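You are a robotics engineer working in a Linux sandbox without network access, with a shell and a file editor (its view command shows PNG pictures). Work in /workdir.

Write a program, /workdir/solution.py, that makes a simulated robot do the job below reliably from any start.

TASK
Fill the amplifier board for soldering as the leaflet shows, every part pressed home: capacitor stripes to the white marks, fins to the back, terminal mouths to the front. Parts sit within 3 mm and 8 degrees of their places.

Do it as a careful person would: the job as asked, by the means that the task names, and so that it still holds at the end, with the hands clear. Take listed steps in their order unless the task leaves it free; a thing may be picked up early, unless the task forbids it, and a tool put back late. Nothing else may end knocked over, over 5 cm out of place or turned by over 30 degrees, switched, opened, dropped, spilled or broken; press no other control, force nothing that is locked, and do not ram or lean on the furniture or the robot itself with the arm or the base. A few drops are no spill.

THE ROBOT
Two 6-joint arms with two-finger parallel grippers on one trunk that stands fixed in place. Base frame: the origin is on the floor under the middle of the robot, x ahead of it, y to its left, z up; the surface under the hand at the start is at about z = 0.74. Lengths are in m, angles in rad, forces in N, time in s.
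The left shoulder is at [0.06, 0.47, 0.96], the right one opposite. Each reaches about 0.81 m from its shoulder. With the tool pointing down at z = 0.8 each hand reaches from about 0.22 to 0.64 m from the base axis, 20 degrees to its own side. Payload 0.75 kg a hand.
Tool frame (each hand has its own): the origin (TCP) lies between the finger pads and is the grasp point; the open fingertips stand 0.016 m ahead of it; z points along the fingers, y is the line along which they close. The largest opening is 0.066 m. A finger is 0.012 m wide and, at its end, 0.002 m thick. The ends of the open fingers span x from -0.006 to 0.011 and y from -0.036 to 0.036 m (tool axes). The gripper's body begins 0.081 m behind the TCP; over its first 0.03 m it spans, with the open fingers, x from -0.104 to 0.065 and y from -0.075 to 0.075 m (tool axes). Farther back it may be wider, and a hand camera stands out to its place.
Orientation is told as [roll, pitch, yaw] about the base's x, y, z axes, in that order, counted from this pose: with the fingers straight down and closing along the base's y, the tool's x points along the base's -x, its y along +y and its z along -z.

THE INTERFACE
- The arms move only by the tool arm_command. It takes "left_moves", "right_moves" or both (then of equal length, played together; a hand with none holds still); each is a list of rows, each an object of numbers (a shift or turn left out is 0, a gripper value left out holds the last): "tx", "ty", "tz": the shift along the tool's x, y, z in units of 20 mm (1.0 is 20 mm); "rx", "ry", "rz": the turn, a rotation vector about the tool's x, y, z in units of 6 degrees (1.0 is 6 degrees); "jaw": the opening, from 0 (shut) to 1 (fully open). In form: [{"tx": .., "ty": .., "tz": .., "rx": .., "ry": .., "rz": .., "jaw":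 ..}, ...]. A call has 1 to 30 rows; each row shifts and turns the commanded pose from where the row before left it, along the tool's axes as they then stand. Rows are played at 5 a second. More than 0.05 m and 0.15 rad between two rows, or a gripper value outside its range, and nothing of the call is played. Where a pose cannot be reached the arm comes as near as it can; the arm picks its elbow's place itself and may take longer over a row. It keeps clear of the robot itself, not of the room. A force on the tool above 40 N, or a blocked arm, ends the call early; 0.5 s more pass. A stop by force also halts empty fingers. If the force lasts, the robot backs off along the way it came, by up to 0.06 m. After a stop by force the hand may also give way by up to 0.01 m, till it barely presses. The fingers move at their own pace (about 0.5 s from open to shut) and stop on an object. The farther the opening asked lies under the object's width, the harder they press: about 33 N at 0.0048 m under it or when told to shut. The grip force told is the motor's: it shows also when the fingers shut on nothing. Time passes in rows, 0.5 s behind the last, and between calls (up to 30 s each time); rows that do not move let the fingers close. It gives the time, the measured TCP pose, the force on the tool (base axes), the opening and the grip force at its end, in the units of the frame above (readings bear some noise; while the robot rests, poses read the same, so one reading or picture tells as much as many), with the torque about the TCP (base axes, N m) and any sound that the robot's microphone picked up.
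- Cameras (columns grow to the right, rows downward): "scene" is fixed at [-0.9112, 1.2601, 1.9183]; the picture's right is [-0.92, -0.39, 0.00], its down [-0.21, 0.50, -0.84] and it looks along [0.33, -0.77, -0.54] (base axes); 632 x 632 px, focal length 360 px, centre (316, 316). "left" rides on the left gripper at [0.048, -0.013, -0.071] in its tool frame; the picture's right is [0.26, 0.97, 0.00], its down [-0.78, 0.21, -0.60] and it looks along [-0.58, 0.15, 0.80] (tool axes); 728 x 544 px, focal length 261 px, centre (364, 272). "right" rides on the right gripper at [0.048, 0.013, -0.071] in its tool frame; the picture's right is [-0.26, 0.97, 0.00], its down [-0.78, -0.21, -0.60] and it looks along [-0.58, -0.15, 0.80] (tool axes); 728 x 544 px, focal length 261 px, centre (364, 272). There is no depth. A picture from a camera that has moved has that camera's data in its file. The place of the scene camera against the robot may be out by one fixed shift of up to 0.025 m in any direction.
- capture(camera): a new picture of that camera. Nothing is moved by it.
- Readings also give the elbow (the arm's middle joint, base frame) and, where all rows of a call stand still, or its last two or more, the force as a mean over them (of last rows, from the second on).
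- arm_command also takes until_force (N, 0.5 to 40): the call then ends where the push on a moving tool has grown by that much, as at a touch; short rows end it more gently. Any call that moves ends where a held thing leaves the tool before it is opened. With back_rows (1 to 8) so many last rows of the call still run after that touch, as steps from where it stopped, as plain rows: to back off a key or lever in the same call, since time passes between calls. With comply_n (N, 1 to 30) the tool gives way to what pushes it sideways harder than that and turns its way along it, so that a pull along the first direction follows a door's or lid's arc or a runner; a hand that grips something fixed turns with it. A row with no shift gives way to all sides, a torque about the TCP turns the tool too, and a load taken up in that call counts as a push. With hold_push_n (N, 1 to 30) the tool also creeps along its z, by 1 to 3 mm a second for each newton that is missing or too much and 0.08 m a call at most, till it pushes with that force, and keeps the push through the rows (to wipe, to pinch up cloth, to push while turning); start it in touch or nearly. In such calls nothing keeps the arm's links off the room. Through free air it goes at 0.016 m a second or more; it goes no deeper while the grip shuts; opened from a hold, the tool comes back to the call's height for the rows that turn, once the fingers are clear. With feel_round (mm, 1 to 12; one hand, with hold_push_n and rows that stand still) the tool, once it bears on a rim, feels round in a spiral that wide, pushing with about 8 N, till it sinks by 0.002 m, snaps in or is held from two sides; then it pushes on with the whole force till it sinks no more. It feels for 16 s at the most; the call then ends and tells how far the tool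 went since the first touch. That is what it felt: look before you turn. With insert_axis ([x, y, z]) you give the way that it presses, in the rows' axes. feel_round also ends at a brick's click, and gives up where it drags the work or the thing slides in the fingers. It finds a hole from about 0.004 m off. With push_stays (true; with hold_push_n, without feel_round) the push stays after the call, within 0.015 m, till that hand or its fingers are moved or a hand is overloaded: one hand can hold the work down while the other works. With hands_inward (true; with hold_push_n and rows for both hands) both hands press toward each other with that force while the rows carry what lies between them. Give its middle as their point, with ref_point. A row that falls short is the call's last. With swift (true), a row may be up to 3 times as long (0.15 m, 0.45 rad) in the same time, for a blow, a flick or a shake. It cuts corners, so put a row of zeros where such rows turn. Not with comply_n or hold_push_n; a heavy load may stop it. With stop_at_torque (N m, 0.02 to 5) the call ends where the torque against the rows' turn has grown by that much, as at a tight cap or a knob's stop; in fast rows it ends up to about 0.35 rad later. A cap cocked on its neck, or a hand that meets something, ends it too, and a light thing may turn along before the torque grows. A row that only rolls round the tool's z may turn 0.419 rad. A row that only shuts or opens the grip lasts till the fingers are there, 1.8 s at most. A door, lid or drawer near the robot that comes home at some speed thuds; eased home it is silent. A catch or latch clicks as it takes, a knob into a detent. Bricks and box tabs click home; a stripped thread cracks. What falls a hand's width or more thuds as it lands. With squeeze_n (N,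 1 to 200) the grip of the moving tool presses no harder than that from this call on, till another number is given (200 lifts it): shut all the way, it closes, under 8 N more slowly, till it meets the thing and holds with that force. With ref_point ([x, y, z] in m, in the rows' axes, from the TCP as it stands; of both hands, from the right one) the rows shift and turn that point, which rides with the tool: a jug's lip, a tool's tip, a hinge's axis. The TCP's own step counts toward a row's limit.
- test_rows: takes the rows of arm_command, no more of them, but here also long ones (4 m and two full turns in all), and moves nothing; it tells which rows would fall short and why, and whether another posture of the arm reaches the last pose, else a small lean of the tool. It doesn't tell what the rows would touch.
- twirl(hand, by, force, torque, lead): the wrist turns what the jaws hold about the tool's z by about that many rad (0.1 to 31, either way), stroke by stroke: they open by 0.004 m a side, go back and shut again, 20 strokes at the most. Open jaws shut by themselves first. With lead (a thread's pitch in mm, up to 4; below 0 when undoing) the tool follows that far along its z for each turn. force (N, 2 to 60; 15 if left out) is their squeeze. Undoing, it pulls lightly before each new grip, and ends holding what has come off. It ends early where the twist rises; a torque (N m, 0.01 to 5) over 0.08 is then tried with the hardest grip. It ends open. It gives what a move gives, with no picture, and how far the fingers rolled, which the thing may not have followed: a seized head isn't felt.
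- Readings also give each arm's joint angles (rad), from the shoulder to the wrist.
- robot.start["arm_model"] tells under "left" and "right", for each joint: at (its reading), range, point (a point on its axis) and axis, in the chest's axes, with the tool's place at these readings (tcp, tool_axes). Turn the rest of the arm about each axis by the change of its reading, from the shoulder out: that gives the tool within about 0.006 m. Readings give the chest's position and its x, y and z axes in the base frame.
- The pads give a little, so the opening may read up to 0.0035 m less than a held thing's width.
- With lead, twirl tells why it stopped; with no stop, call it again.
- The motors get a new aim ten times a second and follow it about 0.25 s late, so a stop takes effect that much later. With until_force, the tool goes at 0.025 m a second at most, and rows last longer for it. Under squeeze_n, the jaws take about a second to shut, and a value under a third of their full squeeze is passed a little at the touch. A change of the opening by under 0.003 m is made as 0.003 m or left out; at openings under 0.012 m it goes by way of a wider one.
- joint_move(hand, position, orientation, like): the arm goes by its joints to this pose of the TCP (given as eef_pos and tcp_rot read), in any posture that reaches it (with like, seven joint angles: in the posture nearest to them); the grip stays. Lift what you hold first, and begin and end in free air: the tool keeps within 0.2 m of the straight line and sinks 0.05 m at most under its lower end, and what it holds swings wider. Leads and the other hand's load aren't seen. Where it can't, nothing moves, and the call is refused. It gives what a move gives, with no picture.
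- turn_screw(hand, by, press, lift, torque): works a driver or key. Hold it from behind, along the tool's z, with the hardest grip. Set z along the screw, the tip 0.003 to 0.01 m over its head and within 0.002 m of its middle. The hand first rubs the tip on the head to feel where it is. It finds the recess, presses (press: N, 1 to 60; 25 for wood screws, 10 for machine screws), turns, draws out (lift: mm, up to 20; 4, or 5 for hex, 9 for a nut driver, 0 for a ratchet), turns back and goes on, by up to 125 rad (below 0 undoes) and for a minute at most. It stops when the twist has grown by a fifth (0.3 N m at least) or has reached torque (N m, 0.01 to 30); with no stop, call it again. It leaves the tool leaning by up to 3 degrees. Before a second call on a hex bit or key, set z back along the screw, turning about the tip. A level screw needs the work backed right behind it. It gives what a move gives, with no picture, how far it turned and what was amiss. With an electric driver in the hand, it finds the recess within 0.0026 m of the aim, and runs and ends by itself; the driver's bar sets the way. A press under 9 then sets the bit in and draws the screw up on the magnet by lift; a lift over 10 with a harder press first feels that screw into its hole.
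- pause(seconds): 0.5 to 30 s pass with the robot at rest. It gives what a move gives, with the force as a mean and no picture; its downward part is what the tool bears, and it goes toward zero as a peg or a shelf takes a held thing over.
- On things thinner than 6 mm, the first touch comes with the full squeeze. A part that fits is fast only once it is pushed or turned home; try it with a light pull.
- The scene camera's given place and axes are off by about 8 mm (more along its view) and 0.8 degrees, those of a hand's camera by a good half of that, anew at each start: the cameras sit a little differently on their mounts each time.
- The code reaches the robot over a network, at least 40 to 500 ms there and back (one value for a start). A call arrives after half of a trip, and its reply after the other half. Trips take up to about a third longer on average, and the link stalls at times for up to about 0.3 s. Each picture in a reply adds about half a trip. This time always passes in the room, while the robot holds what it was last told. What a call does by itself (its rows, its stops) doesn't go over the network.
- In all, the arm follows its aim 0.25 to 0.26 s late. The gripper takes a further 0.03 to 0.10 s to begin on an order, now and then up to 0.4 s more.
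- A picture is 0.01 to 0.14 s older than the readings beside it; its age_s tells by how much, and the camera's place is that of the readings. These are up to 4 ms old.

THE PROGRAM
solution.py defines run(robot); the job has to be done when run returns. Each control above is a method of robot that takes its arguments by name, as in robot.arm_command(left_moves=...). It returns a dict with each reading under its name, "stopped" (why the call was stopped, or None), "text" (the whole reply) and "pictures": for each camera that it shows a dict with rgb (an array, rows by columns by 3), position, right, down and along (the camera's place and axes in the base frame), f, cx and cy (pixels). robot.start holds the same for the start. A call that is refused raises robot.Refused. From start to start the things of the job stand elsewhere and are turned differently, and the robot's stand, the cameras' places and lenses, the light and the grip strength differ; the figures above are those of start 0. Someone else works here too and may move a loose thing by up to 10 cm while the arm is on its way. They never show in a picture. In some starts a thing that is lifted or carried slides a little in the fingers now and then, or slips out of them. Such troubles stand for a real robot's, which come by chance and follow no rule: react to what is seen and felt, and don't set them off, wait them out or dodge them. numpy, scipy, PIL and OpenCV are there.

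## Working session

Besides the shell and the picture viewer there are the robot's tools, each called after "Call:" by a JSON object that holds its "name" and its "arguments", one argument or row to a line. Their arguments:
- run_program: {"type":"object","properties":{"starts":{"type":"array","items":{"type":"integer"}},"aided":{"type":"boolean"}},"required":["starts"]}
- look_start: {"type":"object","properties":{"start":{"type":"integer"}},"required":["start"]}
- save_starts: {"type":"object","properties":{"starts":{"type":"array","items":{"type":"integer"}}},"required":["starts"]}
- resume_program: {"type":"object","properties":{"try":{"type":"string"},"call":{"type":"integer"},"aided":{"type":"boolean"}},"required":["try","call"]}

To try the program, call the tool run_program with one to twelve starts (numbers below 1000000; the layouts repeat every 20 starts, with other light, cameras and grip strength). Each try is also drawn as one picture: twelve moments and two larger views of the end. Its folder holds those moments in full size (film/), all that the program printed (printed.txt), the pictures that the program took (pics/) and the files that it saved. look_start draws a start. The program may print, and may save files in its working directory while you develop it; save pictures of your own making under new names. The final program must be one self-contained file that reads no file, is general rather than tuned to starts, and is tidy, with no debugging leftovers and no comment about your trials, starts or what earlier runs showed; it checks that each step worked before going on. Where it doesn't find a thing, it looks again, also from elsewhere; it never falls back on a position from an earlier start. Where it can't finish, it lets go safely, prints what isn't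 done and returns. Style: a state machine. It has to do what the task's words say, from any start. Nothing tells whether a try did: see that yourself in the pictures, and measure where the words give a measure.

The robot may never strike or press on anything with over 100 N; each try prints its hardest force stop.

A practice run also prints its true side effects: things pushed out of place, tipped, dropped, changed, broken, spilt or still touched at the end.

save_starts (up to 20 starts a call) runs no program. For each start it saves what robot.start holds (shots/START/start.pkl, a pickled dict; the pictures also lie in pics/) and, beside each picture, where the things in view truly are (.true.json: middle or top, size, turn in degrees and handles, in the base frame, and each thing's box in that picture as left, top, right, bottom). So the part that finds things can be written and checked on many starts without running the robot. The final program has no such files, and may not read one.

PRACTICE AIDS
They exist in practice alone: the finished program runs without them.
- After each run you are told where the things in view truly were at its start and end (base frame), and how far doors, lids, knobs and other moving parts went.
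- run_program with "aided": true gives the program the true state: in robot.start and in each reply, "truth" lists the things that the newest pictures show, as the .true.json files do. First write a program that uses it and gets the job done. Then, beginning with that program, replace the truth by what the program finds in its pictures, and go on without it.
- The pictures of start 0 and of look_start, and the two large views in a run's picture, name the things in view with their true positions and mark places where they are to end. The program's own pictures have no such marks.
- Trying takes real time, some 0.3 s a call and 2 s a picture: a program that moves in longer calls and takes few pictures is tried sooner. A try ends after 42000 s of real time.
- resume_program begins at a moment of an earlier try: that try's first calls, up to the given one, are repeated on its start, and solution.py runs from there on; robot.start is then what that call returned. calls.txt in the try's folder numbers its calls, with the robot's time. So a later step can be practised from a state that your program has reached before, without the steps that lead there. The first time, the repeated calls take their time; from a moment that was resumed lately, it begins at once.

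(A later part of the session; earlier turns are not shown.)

```bash
cd /workdir/dev && cat src/60_grips.py
```

```text
# ---------------------------------------------------------------- choosing grips

PLAY_ROUND_PART = 8 * MM    # how much wider than the part the fingers open
PRESS_SPARE = 0.075         # what the shoulder's aim needs beyond its place to press a part home


def hand_axes(heading, lean):
    """The tool's axes with the fingers leaning toward a heading; in degrees."""
    return rot(heading * DEG * EZ) @ rot(-lean * DEG * EY) @ DOWN


def clearance(points, bodies, enough=0.02):
    """How near the points come to the bodies."""
    least = enough
    for frame, solids in bodies:
        local = apply(inv(frame), points)
        if len(solids) <= 3 and np.abs(local).max(1).min() > 0.045 + enough:
            continue
        for solid in solids:
            near = local[local[:, 2] < solid.height + least]
            if len(near):
                least = min(least, solid.distance(near).min())
    return least


class Grip:
    """A way to hold a part: the tool's pose in the part's frame."""

    def __init__(self, axes, middle, width, cost):
        self.tool, self.width, self.cost = pose(middle - axes @ Hand.PAD, axes), width, cost
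        self.opening = max(width + PLAY_ROUND_PART, 14 * MM)


def upright_grips(kind):
    """All grips from above, the best first: those that lean little and hold low."""
    heights = [4.5] if kind is FUSE else np.arange(9, kind.height / MM - 3, 4)
    grips = [Grip(hand_axes(heading + turn, lean), mm(*middle, height), width * MM, cost + abs(lean) + 0.8 * (height - heights[0]) + 3 * (lean < 0))
             for heading, middle, width, cost in kind.holds for turn in (0, 180) for lean in range(-30, 61, 3) for height in heights]
    return sorted(grips, key=lambda grip: grip.cost)


class Planner:
    """Finds grips with which an arm can take a part where it is and set it down where it is wanted."""
    NEEDED, WANTED = 1.8 * MM, 4 * MM

    def __init__(self, scene, arm, part):
        self.arm, self.part = arm, part
        self.obstacles = scene.obstacles(part)

    def cost(self, grip, frame, spare=0.03):
        """What it costs to have the hand there with this grip; infinite where it can't be."""
        tool = frame @ grip.tool
        joints = self.arm.posture(tool, spare)
        if joints is None or self.arm.posture(nudged(tool, mm(0, 0, 45, 0, 0, 0)), 0.0) is None:
            return np.inf
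        room = clearance(apply(tool, Hand.points(grip.opening, self.arm.mount)), self.obstacles, self.WANTED)
        return np.inf if room < self.NEEDED else 5 * (self.WANTED - room) / MM + 30 * max(0.75 - joints[2], 0) + 0.5 * abs(joints[5])

    def best(self, grips, stops, bound=np.inf):
        """The cheapest grip that suits all stops, which are pairs of the part's pose and the shoulder's spare."""
        found = None
        for grip in grips:
            total = grip.cost
            if total >= bound:
                break
            for frame, spare in stops:
                total += self.cost(grip, frame, spare) if total < bound else np.inf
            if total < bound:
                found, bound = grip, total
        return found, bound
```

```bash
cd /workdir/dev && cat xlib.py && echo ------------- && cat x5lib.py && echo ------------- && cat x6.py x8.py && echo ------------ && cat rp.py rp2.py pl1.py
```

```text
# ---- experiment helpers
import pickle, time
np.set_printoptions(precision=2,suppress=True,linewidth=200)
def orient(yaw,pitch,roll=0): return rot([0,0,yaw*DEG])@rot([roll*DEG,0,0])@rot([0,-pitch*DEG,0])@DOWN
LAYOUT=[(BIG,.64,.21,0),(BIG,.64,.35,1),(MEDIUM,.565,.21,0),(MEDIUM,.64,-.35,0),(SLIM,.49,.28,1),(SLIM,.49,-.35,0),(RESISTOR,.49,.21,0),(RESISTOR,.565,.28,0),(RESISTOR,.49,-.28,0),(RESISTOR,.565,-.35,0),(COIL,.565,.35,0),(COIL,.565,-.21,0),(TRANSISTOR,.64,.28,0),(TRANSISTOR,.64,-.21,0),(RELAY,.64,-.28,1),(RECTIFIER,.49,.35,0),(TERMINAL,.49,-.21,0),(TERMINAL,.565,-.28,1),(FUSE,.4592,.045,0),(FUSE,.4592,-.045,0)]
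class Rec:
    def __init__(s,robot): s.r=robot; s.start=robot.start; s.Refused=robot.Refused; s.n=0; s.last=None; s.truth=None; s.calls=[]
    def __getattr__(s,k):
        def f(**kw):
            rep=getattr(s.r,k)(**kw); s.n+=1
            if k!='capture': s.last=rep
            if rep.get('truth'): s.truth=rep['truth']
            s.calls.append((k,kw,{a:b for a,b in rep.items() if a not in('pictures','truth')}))
            return rep
        return f
class X:
    def __init__(s,robot):
        s.robot=Rec(robot); s.sc=Scene(s.robot); sc=s.sc
        sc.tray=pose((.565,0,.752)); sc.rough_board=pose((.574,0,.7918))
        sc.parts=[Part(k,pose((x,y,.7645 if k is not FUSE else .7584),rot(EZ*np.pi*f))) for k,x,y,f in LAYOUT]
        s.L,s.R=sc.arms; s.views=[]
    def part(s,x,y): return min(s.sc.parts,key=lambda p:np.hypot(*(p.where[:2,3]-(x,y))))
    def solve(s,arm,T):
        d=T[:3,3]-arm.shoulder; az=np.arctan2(d[1],d[0]); yaw=np.arctan2(-T[0,1],T[1,1])
        q=arm.joints_for(T,np.array([az,0.6,1.2,0,1.1,(az-yaw+np.pi)%(2*np.pi)-np.pi]))
        assert q is not None and q[2]>0.45 and q[1]<1.2,('reach',T[:3,3],q)
        return q
    def travel(s,arm,T,jaw=None): return arm.follow(arm.sweep(arm.joints,s.solve(arm,T)),jaw)
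    def err(s,arm,T):
        d=difference(arm.tool,T); return np.r_[d[:3]*1e3,d[3:]/DEG]
    def go(s,arm,T,stride=0.02,**kw): return arm.follow(arm.line(T,stride),**kw)
    def settle(s,arm,T,tol=0.6,ztol=2,n=6):
        out=[]
        for i in range(n):
            e=s.err(arm,T); out.append(e[:3].round(1).tolist())
            if np.hypot(*e[:2])<tol and abs(e[2])<ztol: break
            s.go(arm,T)
        return out
    def look(s,arm,tag='',fingers=False,keep=True):
        c=arm.tool@arm.mount; v=s.sc.look(arm,fingers); v.tag=tag; v.gap=arm.gap; v.tool=arm.tool; v.moved=difference(v.camera,c)
        if keep: s.views.append(dict(tag=tag,rgb=v.rgb.astype(np.uint8),camera=v.camera,gap=arm.gap,tool=arm.tool,f=v.f,hand=arm.name,truth=s.robot.truth,n=s.robot.n,board=s.sc.board,parts=[(p.kind.name,p.where,p.holder is not None) for p in s.sc.parts]))
        return v
    def calibrate(s,arm,verbose=False):
        k=arm.side; s.travel(arm,pose((.42,k*.3,1.0),orient(0,0)),1.)
        for p,y,t,j in (((.55,.2,.9),0,10,1),((.52,.1,.87),25,20,.6),((.56,.0,.87),40,42,.3),((.52,.14,.87),90,0,1),((.55,.28,.87),-60,0,.6),((.55,.25,.86),0,0,1)):
            s.travel(arm,pose((p[0],k*p[1],p[2]),orient(-k*y,t)),j); v=s.look(arm,'cal',True,False)
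            if verbose: print('cal',arm.name,v.moved[:3]*1e3,v.moved[3:]/DEG,[(round(float(f.agreement),2),int(f.support)) for f in v.fits])
    def truth(s,part):
        c=apply(part.where,mm(0,0,10)); T=[t for t in (s.robot.truth or []) if part.kind.name in t['name']]
        if not T: return None
        t=min(T,key=lambda t:np.linalg.norm(t['centre']-c)); return t['centre'],t['yaw'],t['tilt'],t['foot_top_z']
    def save(s): pickle.dump((s.views,s.robot.calls),open('x.pkl','wb'))
    def refit(s,arm,part,tag=''):
        v=s.look(arm,tag); T=arm.tool; W=part.where; pv=pose(apply(T,mm(2.5,0,12)))
        cov=both(T[:3,:3])@np.diag(np.r_[mm(.5,.4,.5),np.array([1.5,6,1.5])*DEG]**2)@both(T[:3,:3]).T
        Lv=lever(W[:3,3]-pv[:3,3]); f=s.sc.fit_part([v],part,W,Lv@cov@Lv.T)
        if f.agreement>0.3: part.frame=inv(T)@f.frame; s.views[-1]['parts']=[(p.kind.name,p.where,p.holder is not None) for p in s.sc.parts]
        return f
    def tips(s,part,place):
        W=inv(place)@part.where; return 'tip',apply(W,-EZ*PIN_LENGTH)*1e3,'rot',rotvec(W[:3,:3])/DEG
def up(T,d,dx=0,dy=0): return pose(T[:3,3]+mm(dx,dy,d),T[:3,:3])
def notes(r): return [l for l in r['text'].split('\n') if not l.startswith(('left','right','chest','t:'))] or ''
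STIFF=np.array([43,330,240,10,38,10.])
def push(x,a,point,F,ref=None,M=(0,0,0),still=0,**kw):
    """aim for a force F (N, base axes) at a point; ref = joints to hold"""
    q=a.joints if ref is None else ref; T=a.tool_at(q); J=lever(point-a.tool[:3,3])@a.chain.forward(q)[1]
    way=np.linalg.solve(J,np.r_[0,0,-1,0,0,0.]); lead=a.lead.mean(0)+np.clip(way/1.0,-1,1)*(a.lead[1]-a.lead[0])/2
    return a.play([q+lead+J.T@np.r_[F,M]/STIFF],still=still,**kw)
def pick(x,a,part,G,jaw=0.55):
    x.travel(a,up(G,40),jaw); x.look(a,'hover'); x.settle(a,up(G,20))
    x.go(a,G,0.006); x.settle(a,G)
    a.play([],0,still=1); part.frame=inv(a.tool)@part.frame; part.holder=a
    x.go(a,up(G,10),0.004); x.go(a,up(G,60),0.01); x.refit(a,part,'lifted'); print('gap',a.gap,a.squeeze)
-------------
def desc(g):
    R=g.tool[:3,:3]; return 'heading %.0f lean %.0f h %.0f w %.0f'%(np.degrees(np.arctan2(-R[0,1],R[1,1])),np.degrees(np.arcsin(R[2,0]*-1)),apply(g.tool,Hand.PAD)[2]*1e3,g.width*1e3)
def raised(T,d): return pose(T[:3,3]+EZ*d,T[:3,:3])
class Y(X):
    def solve(s,arm,T):
        q=arm.posture(T); assert q is not None,('reach',T[:3,3]); return q
    def held(s,arm): return next((p for p in s.sc.parts if p.holder is arm),None)
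    def travel(s,arm,T,jaw=None):
        goal=s.solve(arm,T); part=s.held(arm); pts=Hand.points(max(arm.gap,(jaw or 0)*.066),arm.mount)
        if part: pts=np.vstack([pts,apply(part.frame,skin(corners_of((-15,-15,-7),(15,15,10)),6*MM))])
        obst=s.sc.obstacles(part)
        for lift in (0,.05,.1,.16,.24):
            a,b=arm.joints-lift*np.eye(6)[1],goal-lift*np.eye(6)[1]; mid=arm.sweep(a,b)
            if all(clearance(apply(arm.tool_at(q),pts),obst,.015)>=.015 for q in mid[:-1]): break
        return arm.follow((arm.sweep(arm.joints,a) if lift else [])+mid+(arm.sweep(b,goal) if lift else []),jaw)
    def trim(s,arm,T,point,tol=0.8,ztol=2.0,n=6):
        out=[]
        for i in range(n):
            e=apply(arm.tool,point)-apply(T,point); out.append((e*1e3).round(1).tolist())
            if np.hypot(*e[:2])<tol*MM and abs(e[2])<ztol*MM: break
            s.go(arm,raised(T,e[2]) if abs(e[2])<ztol*MM else T)
        return out
    def fit_standing(s,arm,part,tag):
        v=s.look(arm,tag); f=s.sc.fit_part([v],part,part.frame,np.diag(np.r_[mm(.4,1.5,.2),np.array([.5,.5,2])*DEG]**2))
        d=difference(f.frame,part.frame); print('  seen',round(f.agreement,2),d[:3]*1e3,d[3:]/DEG)
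        if f.agreement>0.3: part.frame=f.frame
    def refit(s,arm,part,tag='',sig=6):
        v=s.look(arm,tag); T=arm.tool; W=part.where; pv=apply(T,Hand.PAD)
        cov=both(T[:3,:3])@np.diag(np.r_[mm(.5,.4,.5),np.array([1.5,sig,1.5])*DEG]**2)@both(T[:3,:3]).T
        Lv=lever(W[:3,3]-pv); f=s.sc.fit_part([v],part,W,Lv@cov@Lv.T)
        if f.agreement>0.3: part.frame=inv(T)@f.frame; s.views[-1]['parts']=[(p.kind.name,p.where,p.holder is not None) for p in s.sc.parts]
        return f
    def pick(s,a,part,g):
        G=part.frame@g.tool
        s.travel(a,raised(G,.045),g.opening/.066); s.fit_standing(a,part,'hover'); G=part.frame@g.tool
        top=part.kind.height-apply(g.tool,Hand.PAD)[2]
        s.trim(a,raised(G,top+.014),Hand.PAD,1.5,3); s.go(a,G,0.006); t=s.trim(a,G,Hand.PAD,1.0,1.5)
        a.play([],0,still=1); part.frame=inv(a.tool)@part.frame; part.holder=a
        part.frame[1,3]-=apply(part.frame,apply(g.tool,Hand.PAD))[1]
        s.refit(a,part,'shut',1); T=a.tool
        s.go(a,raised(T,.012),0.004,learn=False); s.go(a,raised(T,.05),0.01); F0=part.frame; f=s.refit(a,part,'lifted',2); d=difference(part.frame,F0)
        print('  pick',t[-1],len(t),'gap',a.gap,a.squeeze,'fit',round(f.agreement,2),d[:3]*1e3,d[3:]/DEG,s.truth(part)[1:3])
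    def insert(s,a,part,px,py,forces=(5,10,15,20,25,30)):
        fuse=part.kind is FUSE; L=5*MM if fuse else PIN_LENGTH
        flip=HALF_TURN if getattr(part,'flip',False) else np.eye(4)
        place=lambda: s.sc.board@pose(mm(px,py,FUSE_SEAT if fuse else 0))@flip
        goal=lambda h: raised(place()@inv(part.frame),h)
        tip=lambda: apply(part.frame,-EZ*(0 if fuse else L))
        def err(): return apply(a.tool,tip())-apply(place(),-EZ*(0 if fuse else L))
        def show(t,r,look=True):
            ag=s.refit(a,part,t,3).agreement if look else 0
            print('    %-5s'%t,(err()*1e3).round(1),(rotvec(part.where[:3,:3]@place()[:3,:3].T)/DEG).round(),'F',a.force.round(),((a.aim-a.joints-a.lead.mean(0))*1e3).round()[[1,2,4]],(round(float(ag),2),*s.truth(part)[1:]) if look else '',notes(r))
        s.travel(a,goal(.045)); s.refit(a,part,'over',1.5)
        for attempt in range(4):
            s.go(a,goal(L+.010),0.008,learn=attempt==0); s.refit(a,part,'close',1.5)
            for peck in range(4):
                t=s.trim(a,goal(L+.007),tip(),1.0,2.5,5)
                r=s.go(a,goal(L-.002),0.004,learn=False); show('land',r,False)
                if np.hypot(*err()[:2])<1.3*MM: break
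                s.go(a,goal(L+.007),learn=False)
            pad0=apply(a.tool,Hand.PAD)-err()
            for F in forces:
                pad=apply(a.tool,Hand.PAD); shift=np.r_[(pad0-pad)[:2]*1.0,-min(2*MM,max(err()[2],0))]
                way=unit(apply(part.where,-EZ*L)-apply(part.where,apply(inv(part.frame),Hand.PAD))) if part.kind is TRANSISTOR else -EZ
                r=a.press(shift,F*way/-way[2],pad,2); snap='snap' in r['text']; show('F%d'%F,r)
                if snap or r['stopped'] or err()[2]<0.3*MM: break
            if snap or err()[2]<1*MM: break
            a.press(np.zeros(3),EZ*1e-6,pad,2)
        else: return False
        if getattr(s,'hook',None) and snap: s.hook(s,a)
        a.press(np.zeros(3),-EZ*1e-6,apply(a.tool,Hand.PAD),2)
        part.frame=place(); part.holder=None
        a.play([],max(a.gap+.008,.014)/.066,still=1); s.go(a,raised(a.tool,.045),0.008,learn=False); s.look(a,'left'); print('  end',s.truth(part),place()[:3,3])
        return True
    def job(s,src,px,py,pred=lambda g:True,flip=False):
        part=s.part(*src); a=s.L if src[1]>0 or part.kind is FUSE else s.R; part.flip=flip
        place=s.sc.board@pose(mm(px,py,FUSE_SEAT if part.kind is FUSE else 0))@(HALF_TURN if flip else np.eye(4))
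        g,c=Planner(s.sc,a,part).best([g for g in upright_grips(part.kind) if pred(g)],[(place,PRESS_SPARE),(part.frame,.03)])
        print(part.kind.name,px,py,a.name,desc(g),round(c)); s.pick(a,part,g); return s.insert(a,part,px,py)
    def park(s,a): s.travel(a,pose((.38,a.side*.42,1.0),orient(0,0)))
def heading(g): R=g.tool[:3,:3]; return np.degrees(np.arctan2(-R[0,1],R[1,1]))
-------------
def ident(x,a):
    rng=np.random.default_rng(1); q0=a.joints.copy(); pad=apply(a.tool,Hand.PAD); K=np.array([90,230,200,50,70,20.]); out=[]
    J=lever(pad-a.tool[:3,3])@a.chain.forward(q0)[1]
    for i in range(45):
        F=np.r_[rng.uniform(-9,9,2),-rng.uniform(12,24)]
        aim=q0+a.lead.mean(0)+J[:3].T@F/K+np.r_[0,0.015,0,0,0,0]+rng.uniform(-1,1,6)*np.r_[.005,.005,.005,.008,.008,.02]
        r=a.play([aim],still=2)
        if r['stopped']: print('stopped',notes(r)); break
        out.append((a.aim.copy(),a.joints.copy(),a.chain.forward(a.joints)[1],r[a.name+'_ft_force'],a.force,r[a.name+'_moment'],F,apply(a.tool,Hand.PAD)-pad))
    pickle.dump(out,open('id_%s.pkl'%a.name,'wb'))
def run(robot):
    x=Y(robot); Arm.STIFFNESS=np.array([90,230,200,50,70,20.]); x.hook=ident
    try:
        x.park(x.L); x.calibrate(x.R)
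        x.job((.565,-.21),-43,-47); x.park(x.R); x.calibrate(x.L)
        x.job((.565,.21),-43,18)
    finally: x.save()
import time
np.set_printoptions(precision=1,suppress=True,linewidth=200)
def run(robot):
    sc=Scene(robot); a=sc.arms[1]; rng=np.random.default_rng(0)
    for i in range(10):
        T=pose((.5,-.1,.95)+rng.normal(size=3)*(.03 if i%2==0 else .003),hand_axes(40,20))
        if i%2: T=nudged(a.tool,np.r_[0,0,-.008,0,0,0])
        goal=a.posture(T); a.follow(a.sweep(a.joints,goal)); q0=a.joints; o=[]
        for k in 'ccpcpps':
            if k=='c': q=a.chain.inverse(camera_pose(robot.capture(camera='right')['pictures']['right'])@inv(a.told_mount),q0)
            elif k=='p': a.read(robot.pause(seconds=0.5)); q=a.joints
            else: a.play([],still=2); q=a.joints
            o.append(k+str(((q-q0)*1e3)[[0,1,2,4]])+(' F%.0f'%a.force[0] if k!='c' else ''))
        print(i,' '.join(o))
------------
from xv import *
import json,time
from PIL import Image
np.set_printoptions(precision=2,suppress=True,linewidth=200)
def rundir(r): return glob.glob('/workdir/runs/%s*'%r)[0]
def loadpic(path):
    j=json.load(open(path+'.json')); j={k:np.array(v) if isinstance(v,list) else v for k,v in j.items()}; j['rgb']=np.array(Image.open(path+'.png').convert('RGB')); return j
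def shots(r):
    """(call number, hand, last reading, picture) of each capture"""
    _,C=loadx(r); out=[]; last=None; P=sorted((p[:-4] for p in glob.glob(rundir(r)+'/pics/*.png') if '/000_' not in p),key=lambda p:int(p.split('/')[-1].split('_')[0]))
    for i,(k,kw,rep) in enumerate(C):
        if k!='capture': last=rep
        else: out.append((i+1,kw['camera'],last,P[len(out)]))
    return out
class Fake:
    Refused=Exception
    def __init__(s,n): s.start=pickle.load(open('/workdir/shots/%d/start.pkl'%n,'rb'))
    def capture(s,camera): return {'pictures':{camera:s.pic}}
from rp import *
exec(open('xlib.py').read().split('class Rec')[0])
TRUE=[(k,np.array([x-.565,y]),f) for k,x,y,f in LAYOUT]
def replay(r,verbose=True):
    rob=Fake(2); rob.start=pickle.load(open(rundir(r)+'/start.pkl','rb')); sc=Scene(rob); S=shots(r); out=[]
    for i,(n,h,rep,p) in enumerate(S):
        a=sc.arms[h=='right']; a.read(rep); rob.pic=loadpic(p); c=a.tool if sc.tray.rough is None else inv(sc.tray.frame)@a.tool; t=time.time()
        if i%11==0: ok=sc.survey(a); views=[]; print(r,h,'survey',ok,sc.tray.frame[:3,3]*1e3,sc.board.rough is not None and (inv(sc.tray.frame)@sc.board.frame)[:3,3]*1e3,round(time.time()-t,1)); continue
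        v=sc.look(a,i%11<7); d=apply(inv(sc.tray.frame)@a.tool,Hand.PAD)-apply(c,Hand.PAD); views.append(v); v.rel=inv(sc.tray.frame)@v.camera
        out.append(np.linalg.norm(d)*1e3)
        if verbose: print('  ',n,d*1e3,[(round(float(f.agreement),2),f.count) for f in v.fits])
        if i%11==10: t=time.time(); [setattr(v,'camera',sc.tray.frame@v.rel) for v in views]; sc.take_stock(views[2:4]+views[-4:],a.side); print('  t',round(time.time()-t),'moves',np.array(out).round(1)); out=[]
    if verbose>1:
        for g in sc.calibration.first_sightings:
            pr,_=g.predict(); D=g.frame@inv(pr)
            if g.information[0,0]>1e5 and g.noise is READING_NOISE: print(((apply(D,[0,0,.12])-[0,0,.12])*1e3).round(1),(rotvec(D[:3,:3])*1e3).round(),end=' | ')
        print(); print([sc.calibration.state[k:k+21]*1e3 for k in (0,21)])
    for p in sc.parts:
        k,xy,f=min(TRUE,key=lambda t:np.linalg.norm(t[1]-p.relative[:2,3])); flip=p.relative[0,0]<0
        ok=k is p.kind and (not k.polar or flip==bool(f))
        if verbose or not ok: print('  ',p.kind.name,'OK' if ok else 'WRONG '+k.name,(p.relative[:2,3]-xy)*1e3,round(p.fit.agreement,2),round(p.fit.evidence))
    for k,xy,f in TRUE:
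        if not any(np.linalg.norm(p.relative[:2,3]-xy)<.01 for p in sc.parts):
            print('   MISSING',k.name,xy*1e3,[[(kk.name[:5],round(float(ff.agreement),2),ff.count) for kk,ff in fits] for seat,fits in sc.scans if np.linalg.norm(seat[:2]-xy)<.012])
    print('  parts',len(sc.parts),'min agreement',min((round(float(p.fit.agreement),2),p.kind.name) for p in sc.parts))
    return sc
if __name__=='__main__':
    for s in sys.argv[2:]: replay('018_start'+s,int(sys.argv[1]))
from core import *
import pickle,time
exec(open('xlib.py').read())
class Fake:
    start=pickle.load(open('../shots/2/start.pkl','rb')); Refused=Exception
x=X(Fake()); sc=x.sc
for a in sc.arms:
    T=a.chain.forward(np.array([.3,.9,.8,.4,1.,-1.]))[0]; print(a.chain.posture(T))
print(len(Hand.points(.02,a.mount)))
def desc(g):
    R=g.tool[:3,:3]; return 'heading %4.0f lean %3.0f h %2.0f'%(np.degrees(np.arctan2(-R[0,1],R[1,1])),np.degrees(np.arcsin(R[2,0]*-1)),apply(g.tool,Hand.PAD)[2]*1e3)
done=set()
for step in LEAFLET:
    for kind,px,py in step:
        place=sc.board@pose(mm(px,py,FUSE_SEAT if kind is FUSE else 0)); t=time.time()
        G=upright_grips(kind); res=[]
        for part in sc.parts:
            if part.kind is not kind or id(part) in done: continue
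            for a in sc.arms:
                P=Planner(sc,a,part); g0,c0=P.best(G,[(place,PRESS_SPARE)])
                if g0 is None: continue
                g,c=P.best(G,[(place,PRESS_SPARE),(part.frame,.03)])
                print('   ',kind.name,px,py,part.frame[:2,3],a.name,'dest only:',desc(g0),round(c0),'| direct:',desc(g) if g else None,np.round(c))
                res.append((min(c,c0+25+(100 if part.frame[1,3]*a.side<-.1 else 0)),part))
        # prefer the part on the place's side
        part=min((p for p in sc.parts if p.kind is kind and id(p) not in done),key=lambda p:-p.frame[1,3]*(1 if py>=np.median([q[2] for q in step if q[0] is kind]) else -1))
        done.add(id(part)); part.frame=place; print(round(time.time()-t,1))
```

```bash
cd /workdir && ls runs | tail -30; ls runs/019_start106; cat dev/mont.py dev/xv.py dev/core.py; ls start0/pics; cat start0/pics/000_scene.true.json 2>/dev/null | head -c 1500
```

```text
002_start1
003_start2
004_start2
005_start6
006_start6
007_start12
007_start14
007_start19
007_start3
007_start8
008_start2
009_start2
010_start2
011_start2
012_start2
013_start2
014_start2
015_start2
016_start2
017_start2
017_start3
018_start100
018_start101
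018_start102
018_start103
018_start104
018_start105
018_start106
018_start107
019_start106
calls.txt
film
film.png
pics
printed.txt
solution.py
import sys,glob,pickle,numpy as np
from PIL import Image, ImageDraw
def loadlog(r):
    return pickle.load(open(glob.glob('/workdir/runs/%s*'%r)[0]+'/log.pkl','rb'))
def mont(items,out='/tmp/m.png',cols=2,rot=True,scale=1.0,crop=None):
    ims=[]
    for name,a in items:
        im=Image.fromarray(np.ascontiguousarray(a))
        if crop: im=im.crop(crop)
        if rot: im=im.rotate(180)
        if scale!=1: im=im.resize((int(im.width*scale),int(im.height*scale)),Image.LANCZOS)
        ImageDraw.Draw(im).text((4,4),str(name),fill=(255,255,0))
        ims.append(im.convert('RGB'))
    w=max(i.width for i in ims);h=max(i.height for i in ims)
    W=Image.new('RGB',(w*cols,h*((len(ims)+cols-1)//cols)))
    for i,im in enumerate(ims): W.paste(im,((i%cols)*w,(i//cols)*h))
    W.save(out)
if __name__=='__main__':
    L=loadlog(sys.argv[1])
    it=[(f"{a} {L[int(a)]['tag']}",list(L[int(a)]['pictures'].values())[0]['rgb']) for a in sys.argv[2].split(',')]
    kw=eval('dict(%s)'%(sys.argv[3] if len(sys.argv)>3 else ''))
    mont(it,**kw)
from core import *
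import sys,glob
KINDS={k.name:k for k in(FUSE,TERMINAL,RELAY,RECTIFIER,COIL,RESISTOR,SLIM,MEDIUM,TRANSISTOR,BIG)}
def loadx(r): return pickle.load(open(glob.glob('/workdir/runs/%s*'%r)[0]+'/x.pkl','rb'))
def mkview(d): return View(dict(rgb=d['rgb'],f=d['f'],cx=364,cy=272),d['camera'])
def zoom(d,P=None,half=60,s=3.5,ov=True,g=0.7):
    v=mkview(d); P=apply(d['tool'],mm(0,0,15)) if P is None else P
    u,w=v.project(np.array(P))[0]; M=np.array([[-s,0,s*u+half*s],[0,-s,s*w+half*s]]); n=int(2*half*s)
    im=((cv2.warpAffine(d['rgb'],M,(n,n),flags=cv2.INTER_CUBIC)/255)**g*255).astype(np.uint8)
    if ov:
        for name,F,held in d['parts']:
            if np.linalg.norm(F[:3,3]-P)>0.045: continue
            k=KINDS[name]; pts=apply(F,k.outline(apply(inv(F),v.camera[:3,3]))[::3,:3])
            tips=apply(F,np.array([[0,y,-PIN_LENGTH] for y in k.pins]).reshape(-1,3))
            for Q,c in((pts,(255,255,0)),(tips,(255,0,0))):
                for p in v.project(Q)[0]@M[:,:2].T+M[:,2]: cv2.circle(im,(int(p[0]*4),int(p[1]*4)),4,c,-1,cv2.LINE_AA,2)
    return im
if __name__=='__main__':
    V,_=loadx(sys.argv[1]); sel=eval(sys.argv[2]) if len(sys.argv)>2 else range(len(V)); kw=eval('dict(%s)'%(sys.argv[3] if len(sys.argv)>3 else ''))
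    cols=kw.pop('cols',4); mont([('%d %s'%(i,V[i]['tag']),zoom(V[i],**kw)) for i in sel],cols=cols,rot=False)
import glob,os
_d=os.path.dirname(os.path.abspath(__file__))
for _f in sorted(glob.glob(_d+'/src/*.py')): exec(compile(open(_f).read(),_f,'exec'))
np.set_printoptions(precision=4,suppress=True,linewidth=200)
from mont import *
def pic(d): return list(d['pictures'].values())[0]
def campose(p): return pose(p['position'],Rotation.from_matrix(np.array([p['right'],p['down'],p['along']]).T).as_matrix())
def toolpose(d,h): return pose(d[h+'_eef_pos'],Rotation.from_euler('xyz',d[h+'_tcp_rot']).as_matrix()@np.diag([-1.,1,-1]))
def overlay(view,edges,scale=2,col=(255,255,0),img=None,crop=None):
    im=cv2.resize(view.rgb.astype(np.uint8),None,fx=scale,fy=scale,interpolation=cv2.INTER_CUBIC) if img is None else img
    if len(edges):
        uv,_=view.project(edges[:,:3])
        for u,v in (uv+0.5)*scale-0.5:
            if abs(u)<1e4 and abs(v)<1e4: cv2.circle(im,(int(round(u*4)),int(round(v*4))),3,col,-1,cv2.LINE_AA,2)
    return im
000_left.json
000_left.png
000_right.json
000_right.png
000_scene.json
000_scene.png
```

View /workdir/start0/pics/000_scene.png

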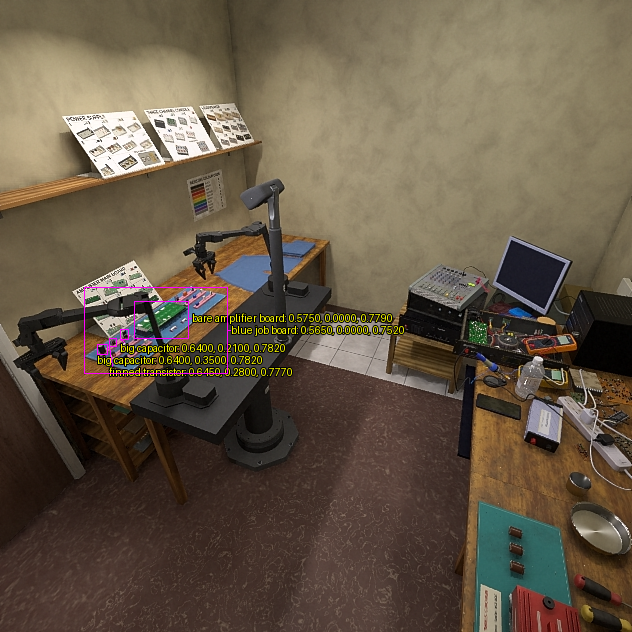

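```bash
cd /workdir && ls runs/018_start100/pics | head -60; ls runs/002_start1/pics | head -40; cat runs/017_start2/printed.txt | head -60; ls /workdir /workdir/dev/old
```

```text
000_left.json
000_left.png
000_right.json
000_right.png
000_scene.json
000_scene.png
005_left.json
005_left.png
007_left.json
007_left.png
009_left.json
009_left.png
012_left.json
012_left.png
014_left.json
014_left.png
016_left.json
016_left.png
019_left.json
019_left.png
021_left.json
021_left.png
023_left.json
023_left.png
026_left.json
026_left.png
028_left.json
028_left.png
032_right.json
032_right.png
034_right.json
034_right.png
036_right.json
036_right.png
039_right.json
039_right.png
041_right.json
041_right.png
043_right.json
043_right.png
046_right.json
046_right.png
048_right.json
048_right.png
050_right.json
050_right.png
053_right.json
053_right.png
055_right.json
055_right.png
000_left.json
000_left.png
000_right.json
000_right.png
000_scene.json
000_scene.png
coil -43 -47 right heading 30 lean 15 h 13 w 18 18
  seen 0.64 [ 0.43  0.33 -0.1 ] [ 0.21 -0.45 -0.  ]
  pick [0.2, -0.7, -0.2] 4 gap 0.0164 33.1 fit 0.75 [-0.06  0.04  0.21] [-0.5   0.39  0.11] (-90.0, 0)
    land  [-0.1 -0.2  5.5] [-0. -0.  0.] F [-2. -1.  2.] [17.  3.  1.]  
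    F5    [0.1 0.2 3.7] [ 0. -1.  0.] F [1. 2. 8.] [30. 11.  8.] (0.63, -90.0, 3, [0.789, 0.819]) 
    F10   [ 0.5 -0.1  0.4] [-0. -1.  0.] F [ 1. -1. 12.] [41. 21. 14.] (0.62, -90.0, 3, [0.786, 0.815]) 
    F15   [ 0.8 -0.1 -0.9] [-0. -2.  0.] F [ 4.  4. 18.] [55. 28. 20.] (0.51, -90.0, 3, [0.785, 0.814]) ['heard: snap']
  end ([0.53, -0.053, 0.799], -90.0, 2, [0.785, 0.814]) [ 0.53 -0.05  0.79]
medium capacitor -43 18 left heading -40 lean 21 h 13 w 18 24
  seen 0.07 [-0.03 -1.28  0.02] [0.32 0.1  0.49]
  pick [14.2, 16.0, 10.1] 6 gap 0.0 0.0 fit 0.03 [0. 0. 0.] [0. 0. 0.] (-46.0, 90)
    land  [-2.9  2.3 -6. ] [ 1.  1. -0.] F [ 1. -0.  1.] [ 6.  0. -1.]  ['stops so far: 1, the hardest at 40 N']
    land  [0.9 0.6 3.6] [0. 0. 0.] F [-1.  0.  1.] [15. -3. -2.]  ['stops so far: 1, the hardest at 40 N']
    F5    [ -5.1   4.9 -14.5] [1. 1. 0.] F [0. 0. 2.] [12.  8. -1.] (0.02, -46.0, 90, [0.763, 0.784]) ['stops so far: 1, the hardest at 40 N']
  end ([0.562, 0.207, 0.774], -46.0, 90, [0.763, 0.784]) [0.53 0.02 0.79]
/workdir:
dev
pics
runs
shots
solution.py
start0

/workdir/dev/old:
src3
```

```bash
cd /workdir/dev && python3 - <<'E'
import pickle
V,C=pickle.load(open('../runs/017_start3/x.pkl','rb'))
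for k,kw,r in C:
    if 'snap' in r['text']:
        print(r); break
print(V[-1]['truth'][:4])
import collections
print(collections.Counter(l.split(':')[0] for k,kw,r in C for l in r['text'].split('\n')))
E
cat ../runs/019_start106/printed.txt | head -30; tail -5 ../runs/017_start3/calls.txt
```

```text
{'stopped': None, 'text': "t: 117.4\nleft_eef_pos: [0.5304, 0.0257, 0.8141]\nleft_tcp_rot: [0.014, -0.354, -0.754]\nleft_ft_force: [2.9, -4.0, 17.6]\nleft_moment: [0.01, 0.06, -0.01]\nleft_finger_gap: 0.0164\nleft_finger_force: 33.1\nleft_joint angles: [0.763, 1.009, 0.0, 0.791, -0.021, 0.988, 0.019]\nleft_elbow: [0.267, 0.273, 1.0691]\nright_eef_pos: [0.3812, -0.42, 1.0077]\nright_tcp_rot: [-0.002, -0.037, -0.086]\nright_ft_force: [3.5, 1.8, 1.2]\nright_moment: [-0.03, -0.03, 0.06]\nright_finger_gap: 0.0245\nright_finger_force: 0.0\nright_joint angles: [0.161, -0.119, 0.0, 1.883, -0.01, 1.344, 0.25]\nright_elbow: [0.0831, -0.466, 1.265]\nleft joints allow a turn about the tool's z of: [2.967, -2.967]\nchest position: [-0.0003, 0.0001, 0.96]\nchest axes: [[1.0, 0.0, 0.0003], [0.0, 1.0, 0.0], [-0.0003, 0.0, 1.0]]\nheard: snap", 't': 117.4, 'left_eef_pos': [0.5304, 0.0257, 0.8141], 'left_tcp_rot': [0.014, -0.354, -0.754], 'left_ft_force': [2.9, -4.0, 17.6], 'left_moment': [0.01, 0.06, -0.01], 'left_finger_gap': 0.0164, 'left_finger_force': 33.1, 'left_joint angles': [0.763, 1.009, 0.0, 0.791, -0.021, 0.988, 0.019], 'left_elbow': [0.267, 0.273, 1.0691], 'right_eef_pos': [0.3812, -0.42, 1.0077], 'right_tcp_rot': [-0.002, -0.037, -0.086], 'right_ft_force': [3.5, 1.8, 1.2], 'right_moment': [-0.03, -0.03, 0.06], 'right_finger_gap': 0.0245, 'right_finger_force': 0.0, 'right_joint angles': [0.161, -0.119, 0.0, 1.883, -0.01, 1.344, 0.25], 'right_elbow': [0.0831, -0.466, 1.265], "left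 joints allow a turn about the tool's z of": [2.967, -2.967], 'chest position': [-0.0003, 0.0001, 0.96], 'chest axes': [[1.0, 0.0, 0.0003], [0.0, 1.0, 0.0], [-0.0003, 0.0, 1.0]], 'heard': 'snap'}
[{'name': 'big capacitor', 'centre': [0.64, 0.21, 0.782], 'size': [0.03, 0.03, 0.049], 'yaw': -90.0, 'tilt': 0, 'foot_top_z': [0.758, 0.807]}, {'name': 'big capacitor', 'centre': [0.64, 0.35, 0.782], 'size': [0.03, 0.03, 0.049], 'yaw': 90.0, 'tilt': 0, 'foot_top_z': [0.758, 0.807]}, {'name': 'medium capacitor', 'centre': [0.527, 0.024, 0.805], 'size': [0.018, 0.018, 0.039], 'yaw': -91.0, 'tilt': 0, 'foot_top_z': [0.785, 0.824]}, {'name': 'medium capacitor', 'centre': [0.64, -0.35, 0.777], 'size': [0.018, 0.018, 0.039], 'yaw': -90.0, 'tilt': 0, 'foot_top_z': [0.758, 0.797]}]
Counter({'t': 111, 'left_eef_pos': 111, 'left_tcp_rot': 111, 'left_ft_force': 111, 'left_moment': 111, 'left_finger_gap': 111, 'left_finger_force': 111, 'left_joint angles': 111, 'left_elbow': 111, 'right_eef_pos': 111, 'right_tcp_rot': 111, 'right_ft_force': 111, 'right_moment': 111, 'right_finger_gap': 111, 'right_finger_force': 111, 'right_joint angles': 111, 'right_elbow': 111, 'chest position': 111, 'chest axes': 111, "left joints allow a turn about the tool's z of": 84, 'left_mean force': 49, 'right_mean force': 49, 'taken': 30, "right joints allow a turn about the tool's z of": 27, 'heard': 1})
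0 c[-0.1  1.4 -3.2  1.3] c[-0.1  1.4 -3.2  1.3] p[ 0.3  1.7 -3.4  0.7] F-5 c[-0.1  1.3 -3.1  1.2] p[ 0.3  1.7 -3.4  0.7] F-5 p[ 0.3  1.7 -3.4  0.7] F-4 s[ 0.3  1.7 -3.4  0.7] F-4
1 c[-0.8 -0.6  2.3 -1.3] c[-0.8 -0.6  2.3 -1.3] p[-0.2  0.1  1.5 -1.6] F1 c[-0.8 -0.5  2.2 -1.3] p[-0.2  0.1  1.5 -1.6] F1 p[-0.2  0.1  1.5 -1.6] F1 s[-0.2  0.1  1.5 -1.6] F1
2 c[ 1.8  4.6 -9.6  7.4] c[ 1.7  4.2 -8.9  7.1] p[ 2.   1.9 -4.4  3.5] F-6 c[ 1.8  4.6 -9.6  7.4] p[ 2.   1.9 -4.4  3.5] F-6 p[ 2.   1.9 -4.4  3.5] F-6 s[ 2.   1.9 -4.4  3.5] F-6
3 c[-0.3 -0.6  0.8  0.6] c[-0.3 -0.6  0.8  0.6] p[-0.1 -0.3  1.2 -0.9] F-1 c[-0.3 -0.6  0.8  0.6] p[-0.1 -0.3  1.2 -0.9] F-0 p[-0.1 -0.3  1.2 -0.9] F-0 s[-0.1 -0.3  1.2 -0.9] F-1
4 c[-0.6 -2.5  4.4 -3.7] c[-0.6 -2.5  4.4 -3.7] p[-0.2 -1.8  3.  -3.3] F4 c[-0.6 -2.5  4.4 -3.7] p[-0.2 -1.8  3.  -3.3] F4 p[-0.2 -1.8  3.  -3.3] F4 s[-0.2 -1.8  3.  -3.3] F4
5 c[-0.3  1.3 -0.5  0.2] c[-0.3  1.3 -0.5  0.2] p[-0.   0.5  0.6 -1.1] F1 c[-0.3  1.3 -0.5  0.2] p[-0.   0.5  0.6 -1.1] F1 p[-0.   0.5  0.6 -1.1] F1 s[-0.   0.7  0.7 -1.4] F1
6 c[-0.5 -1.6  0.3  0.5] c[-0.5 -1.6  0.3  0.5] p[-0.4  0.1 -2.6  2.4] F-5 c[-0.5 -1.6  0.3  0.5] p[-0.4  0.1 -2.6  2.4] F-6 p[-0.4  0.1 -2.6  2.4] F-6 s[-0.4  0.1 -2.6  2.4] F-5
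7 c[0.5 0.8 0.3 0.8] c[0.5 0.8 0.3 0.8] p[ 0.1  0.5  1.7 -0.2] F2 c[0.5 0.8 0.3 0.8] p[ 0.1  0.5  1.7 -0.2] F2 p[ 0.1  0.5  1.7 -0.2] F2 s[ 0.1  0.5  1.7 -0.2] F1
8 c[-0.2 -0.3  0.7  0.4] c[-0.2 -0.3  0.7  0.4] p[-0.6 -0.1  1.2 -1. ] F6 c[-0.2 -0.3  0.7  0.4] p[-0.6 -0.1  1.2 -1. ] F6 p[-0.6 -0.1  1.2 -1. ] F6 s[-0.6 -0.1  1.2 -1. ] F6
9 c[-0.8  0.8 -1.8  1.5] c[-0.8  0.9 -1.5  1.2] p[ 0.1  0.4 -0.  -0.4] F1 c[-0.8  0.9 -1.5  1.2] p[ 0.1  0.4 -0.  -0.4] F1 p[ 0.1  0.4 -0.  -0.4] F1 s[ 0.1  0.4 -0.  -0.4] F1
137 182.3 s arm_command
138 183.5 s arm_command
139 184.7 s arm_command
140 186.7 s arm_command
141 186.9 s capture
```

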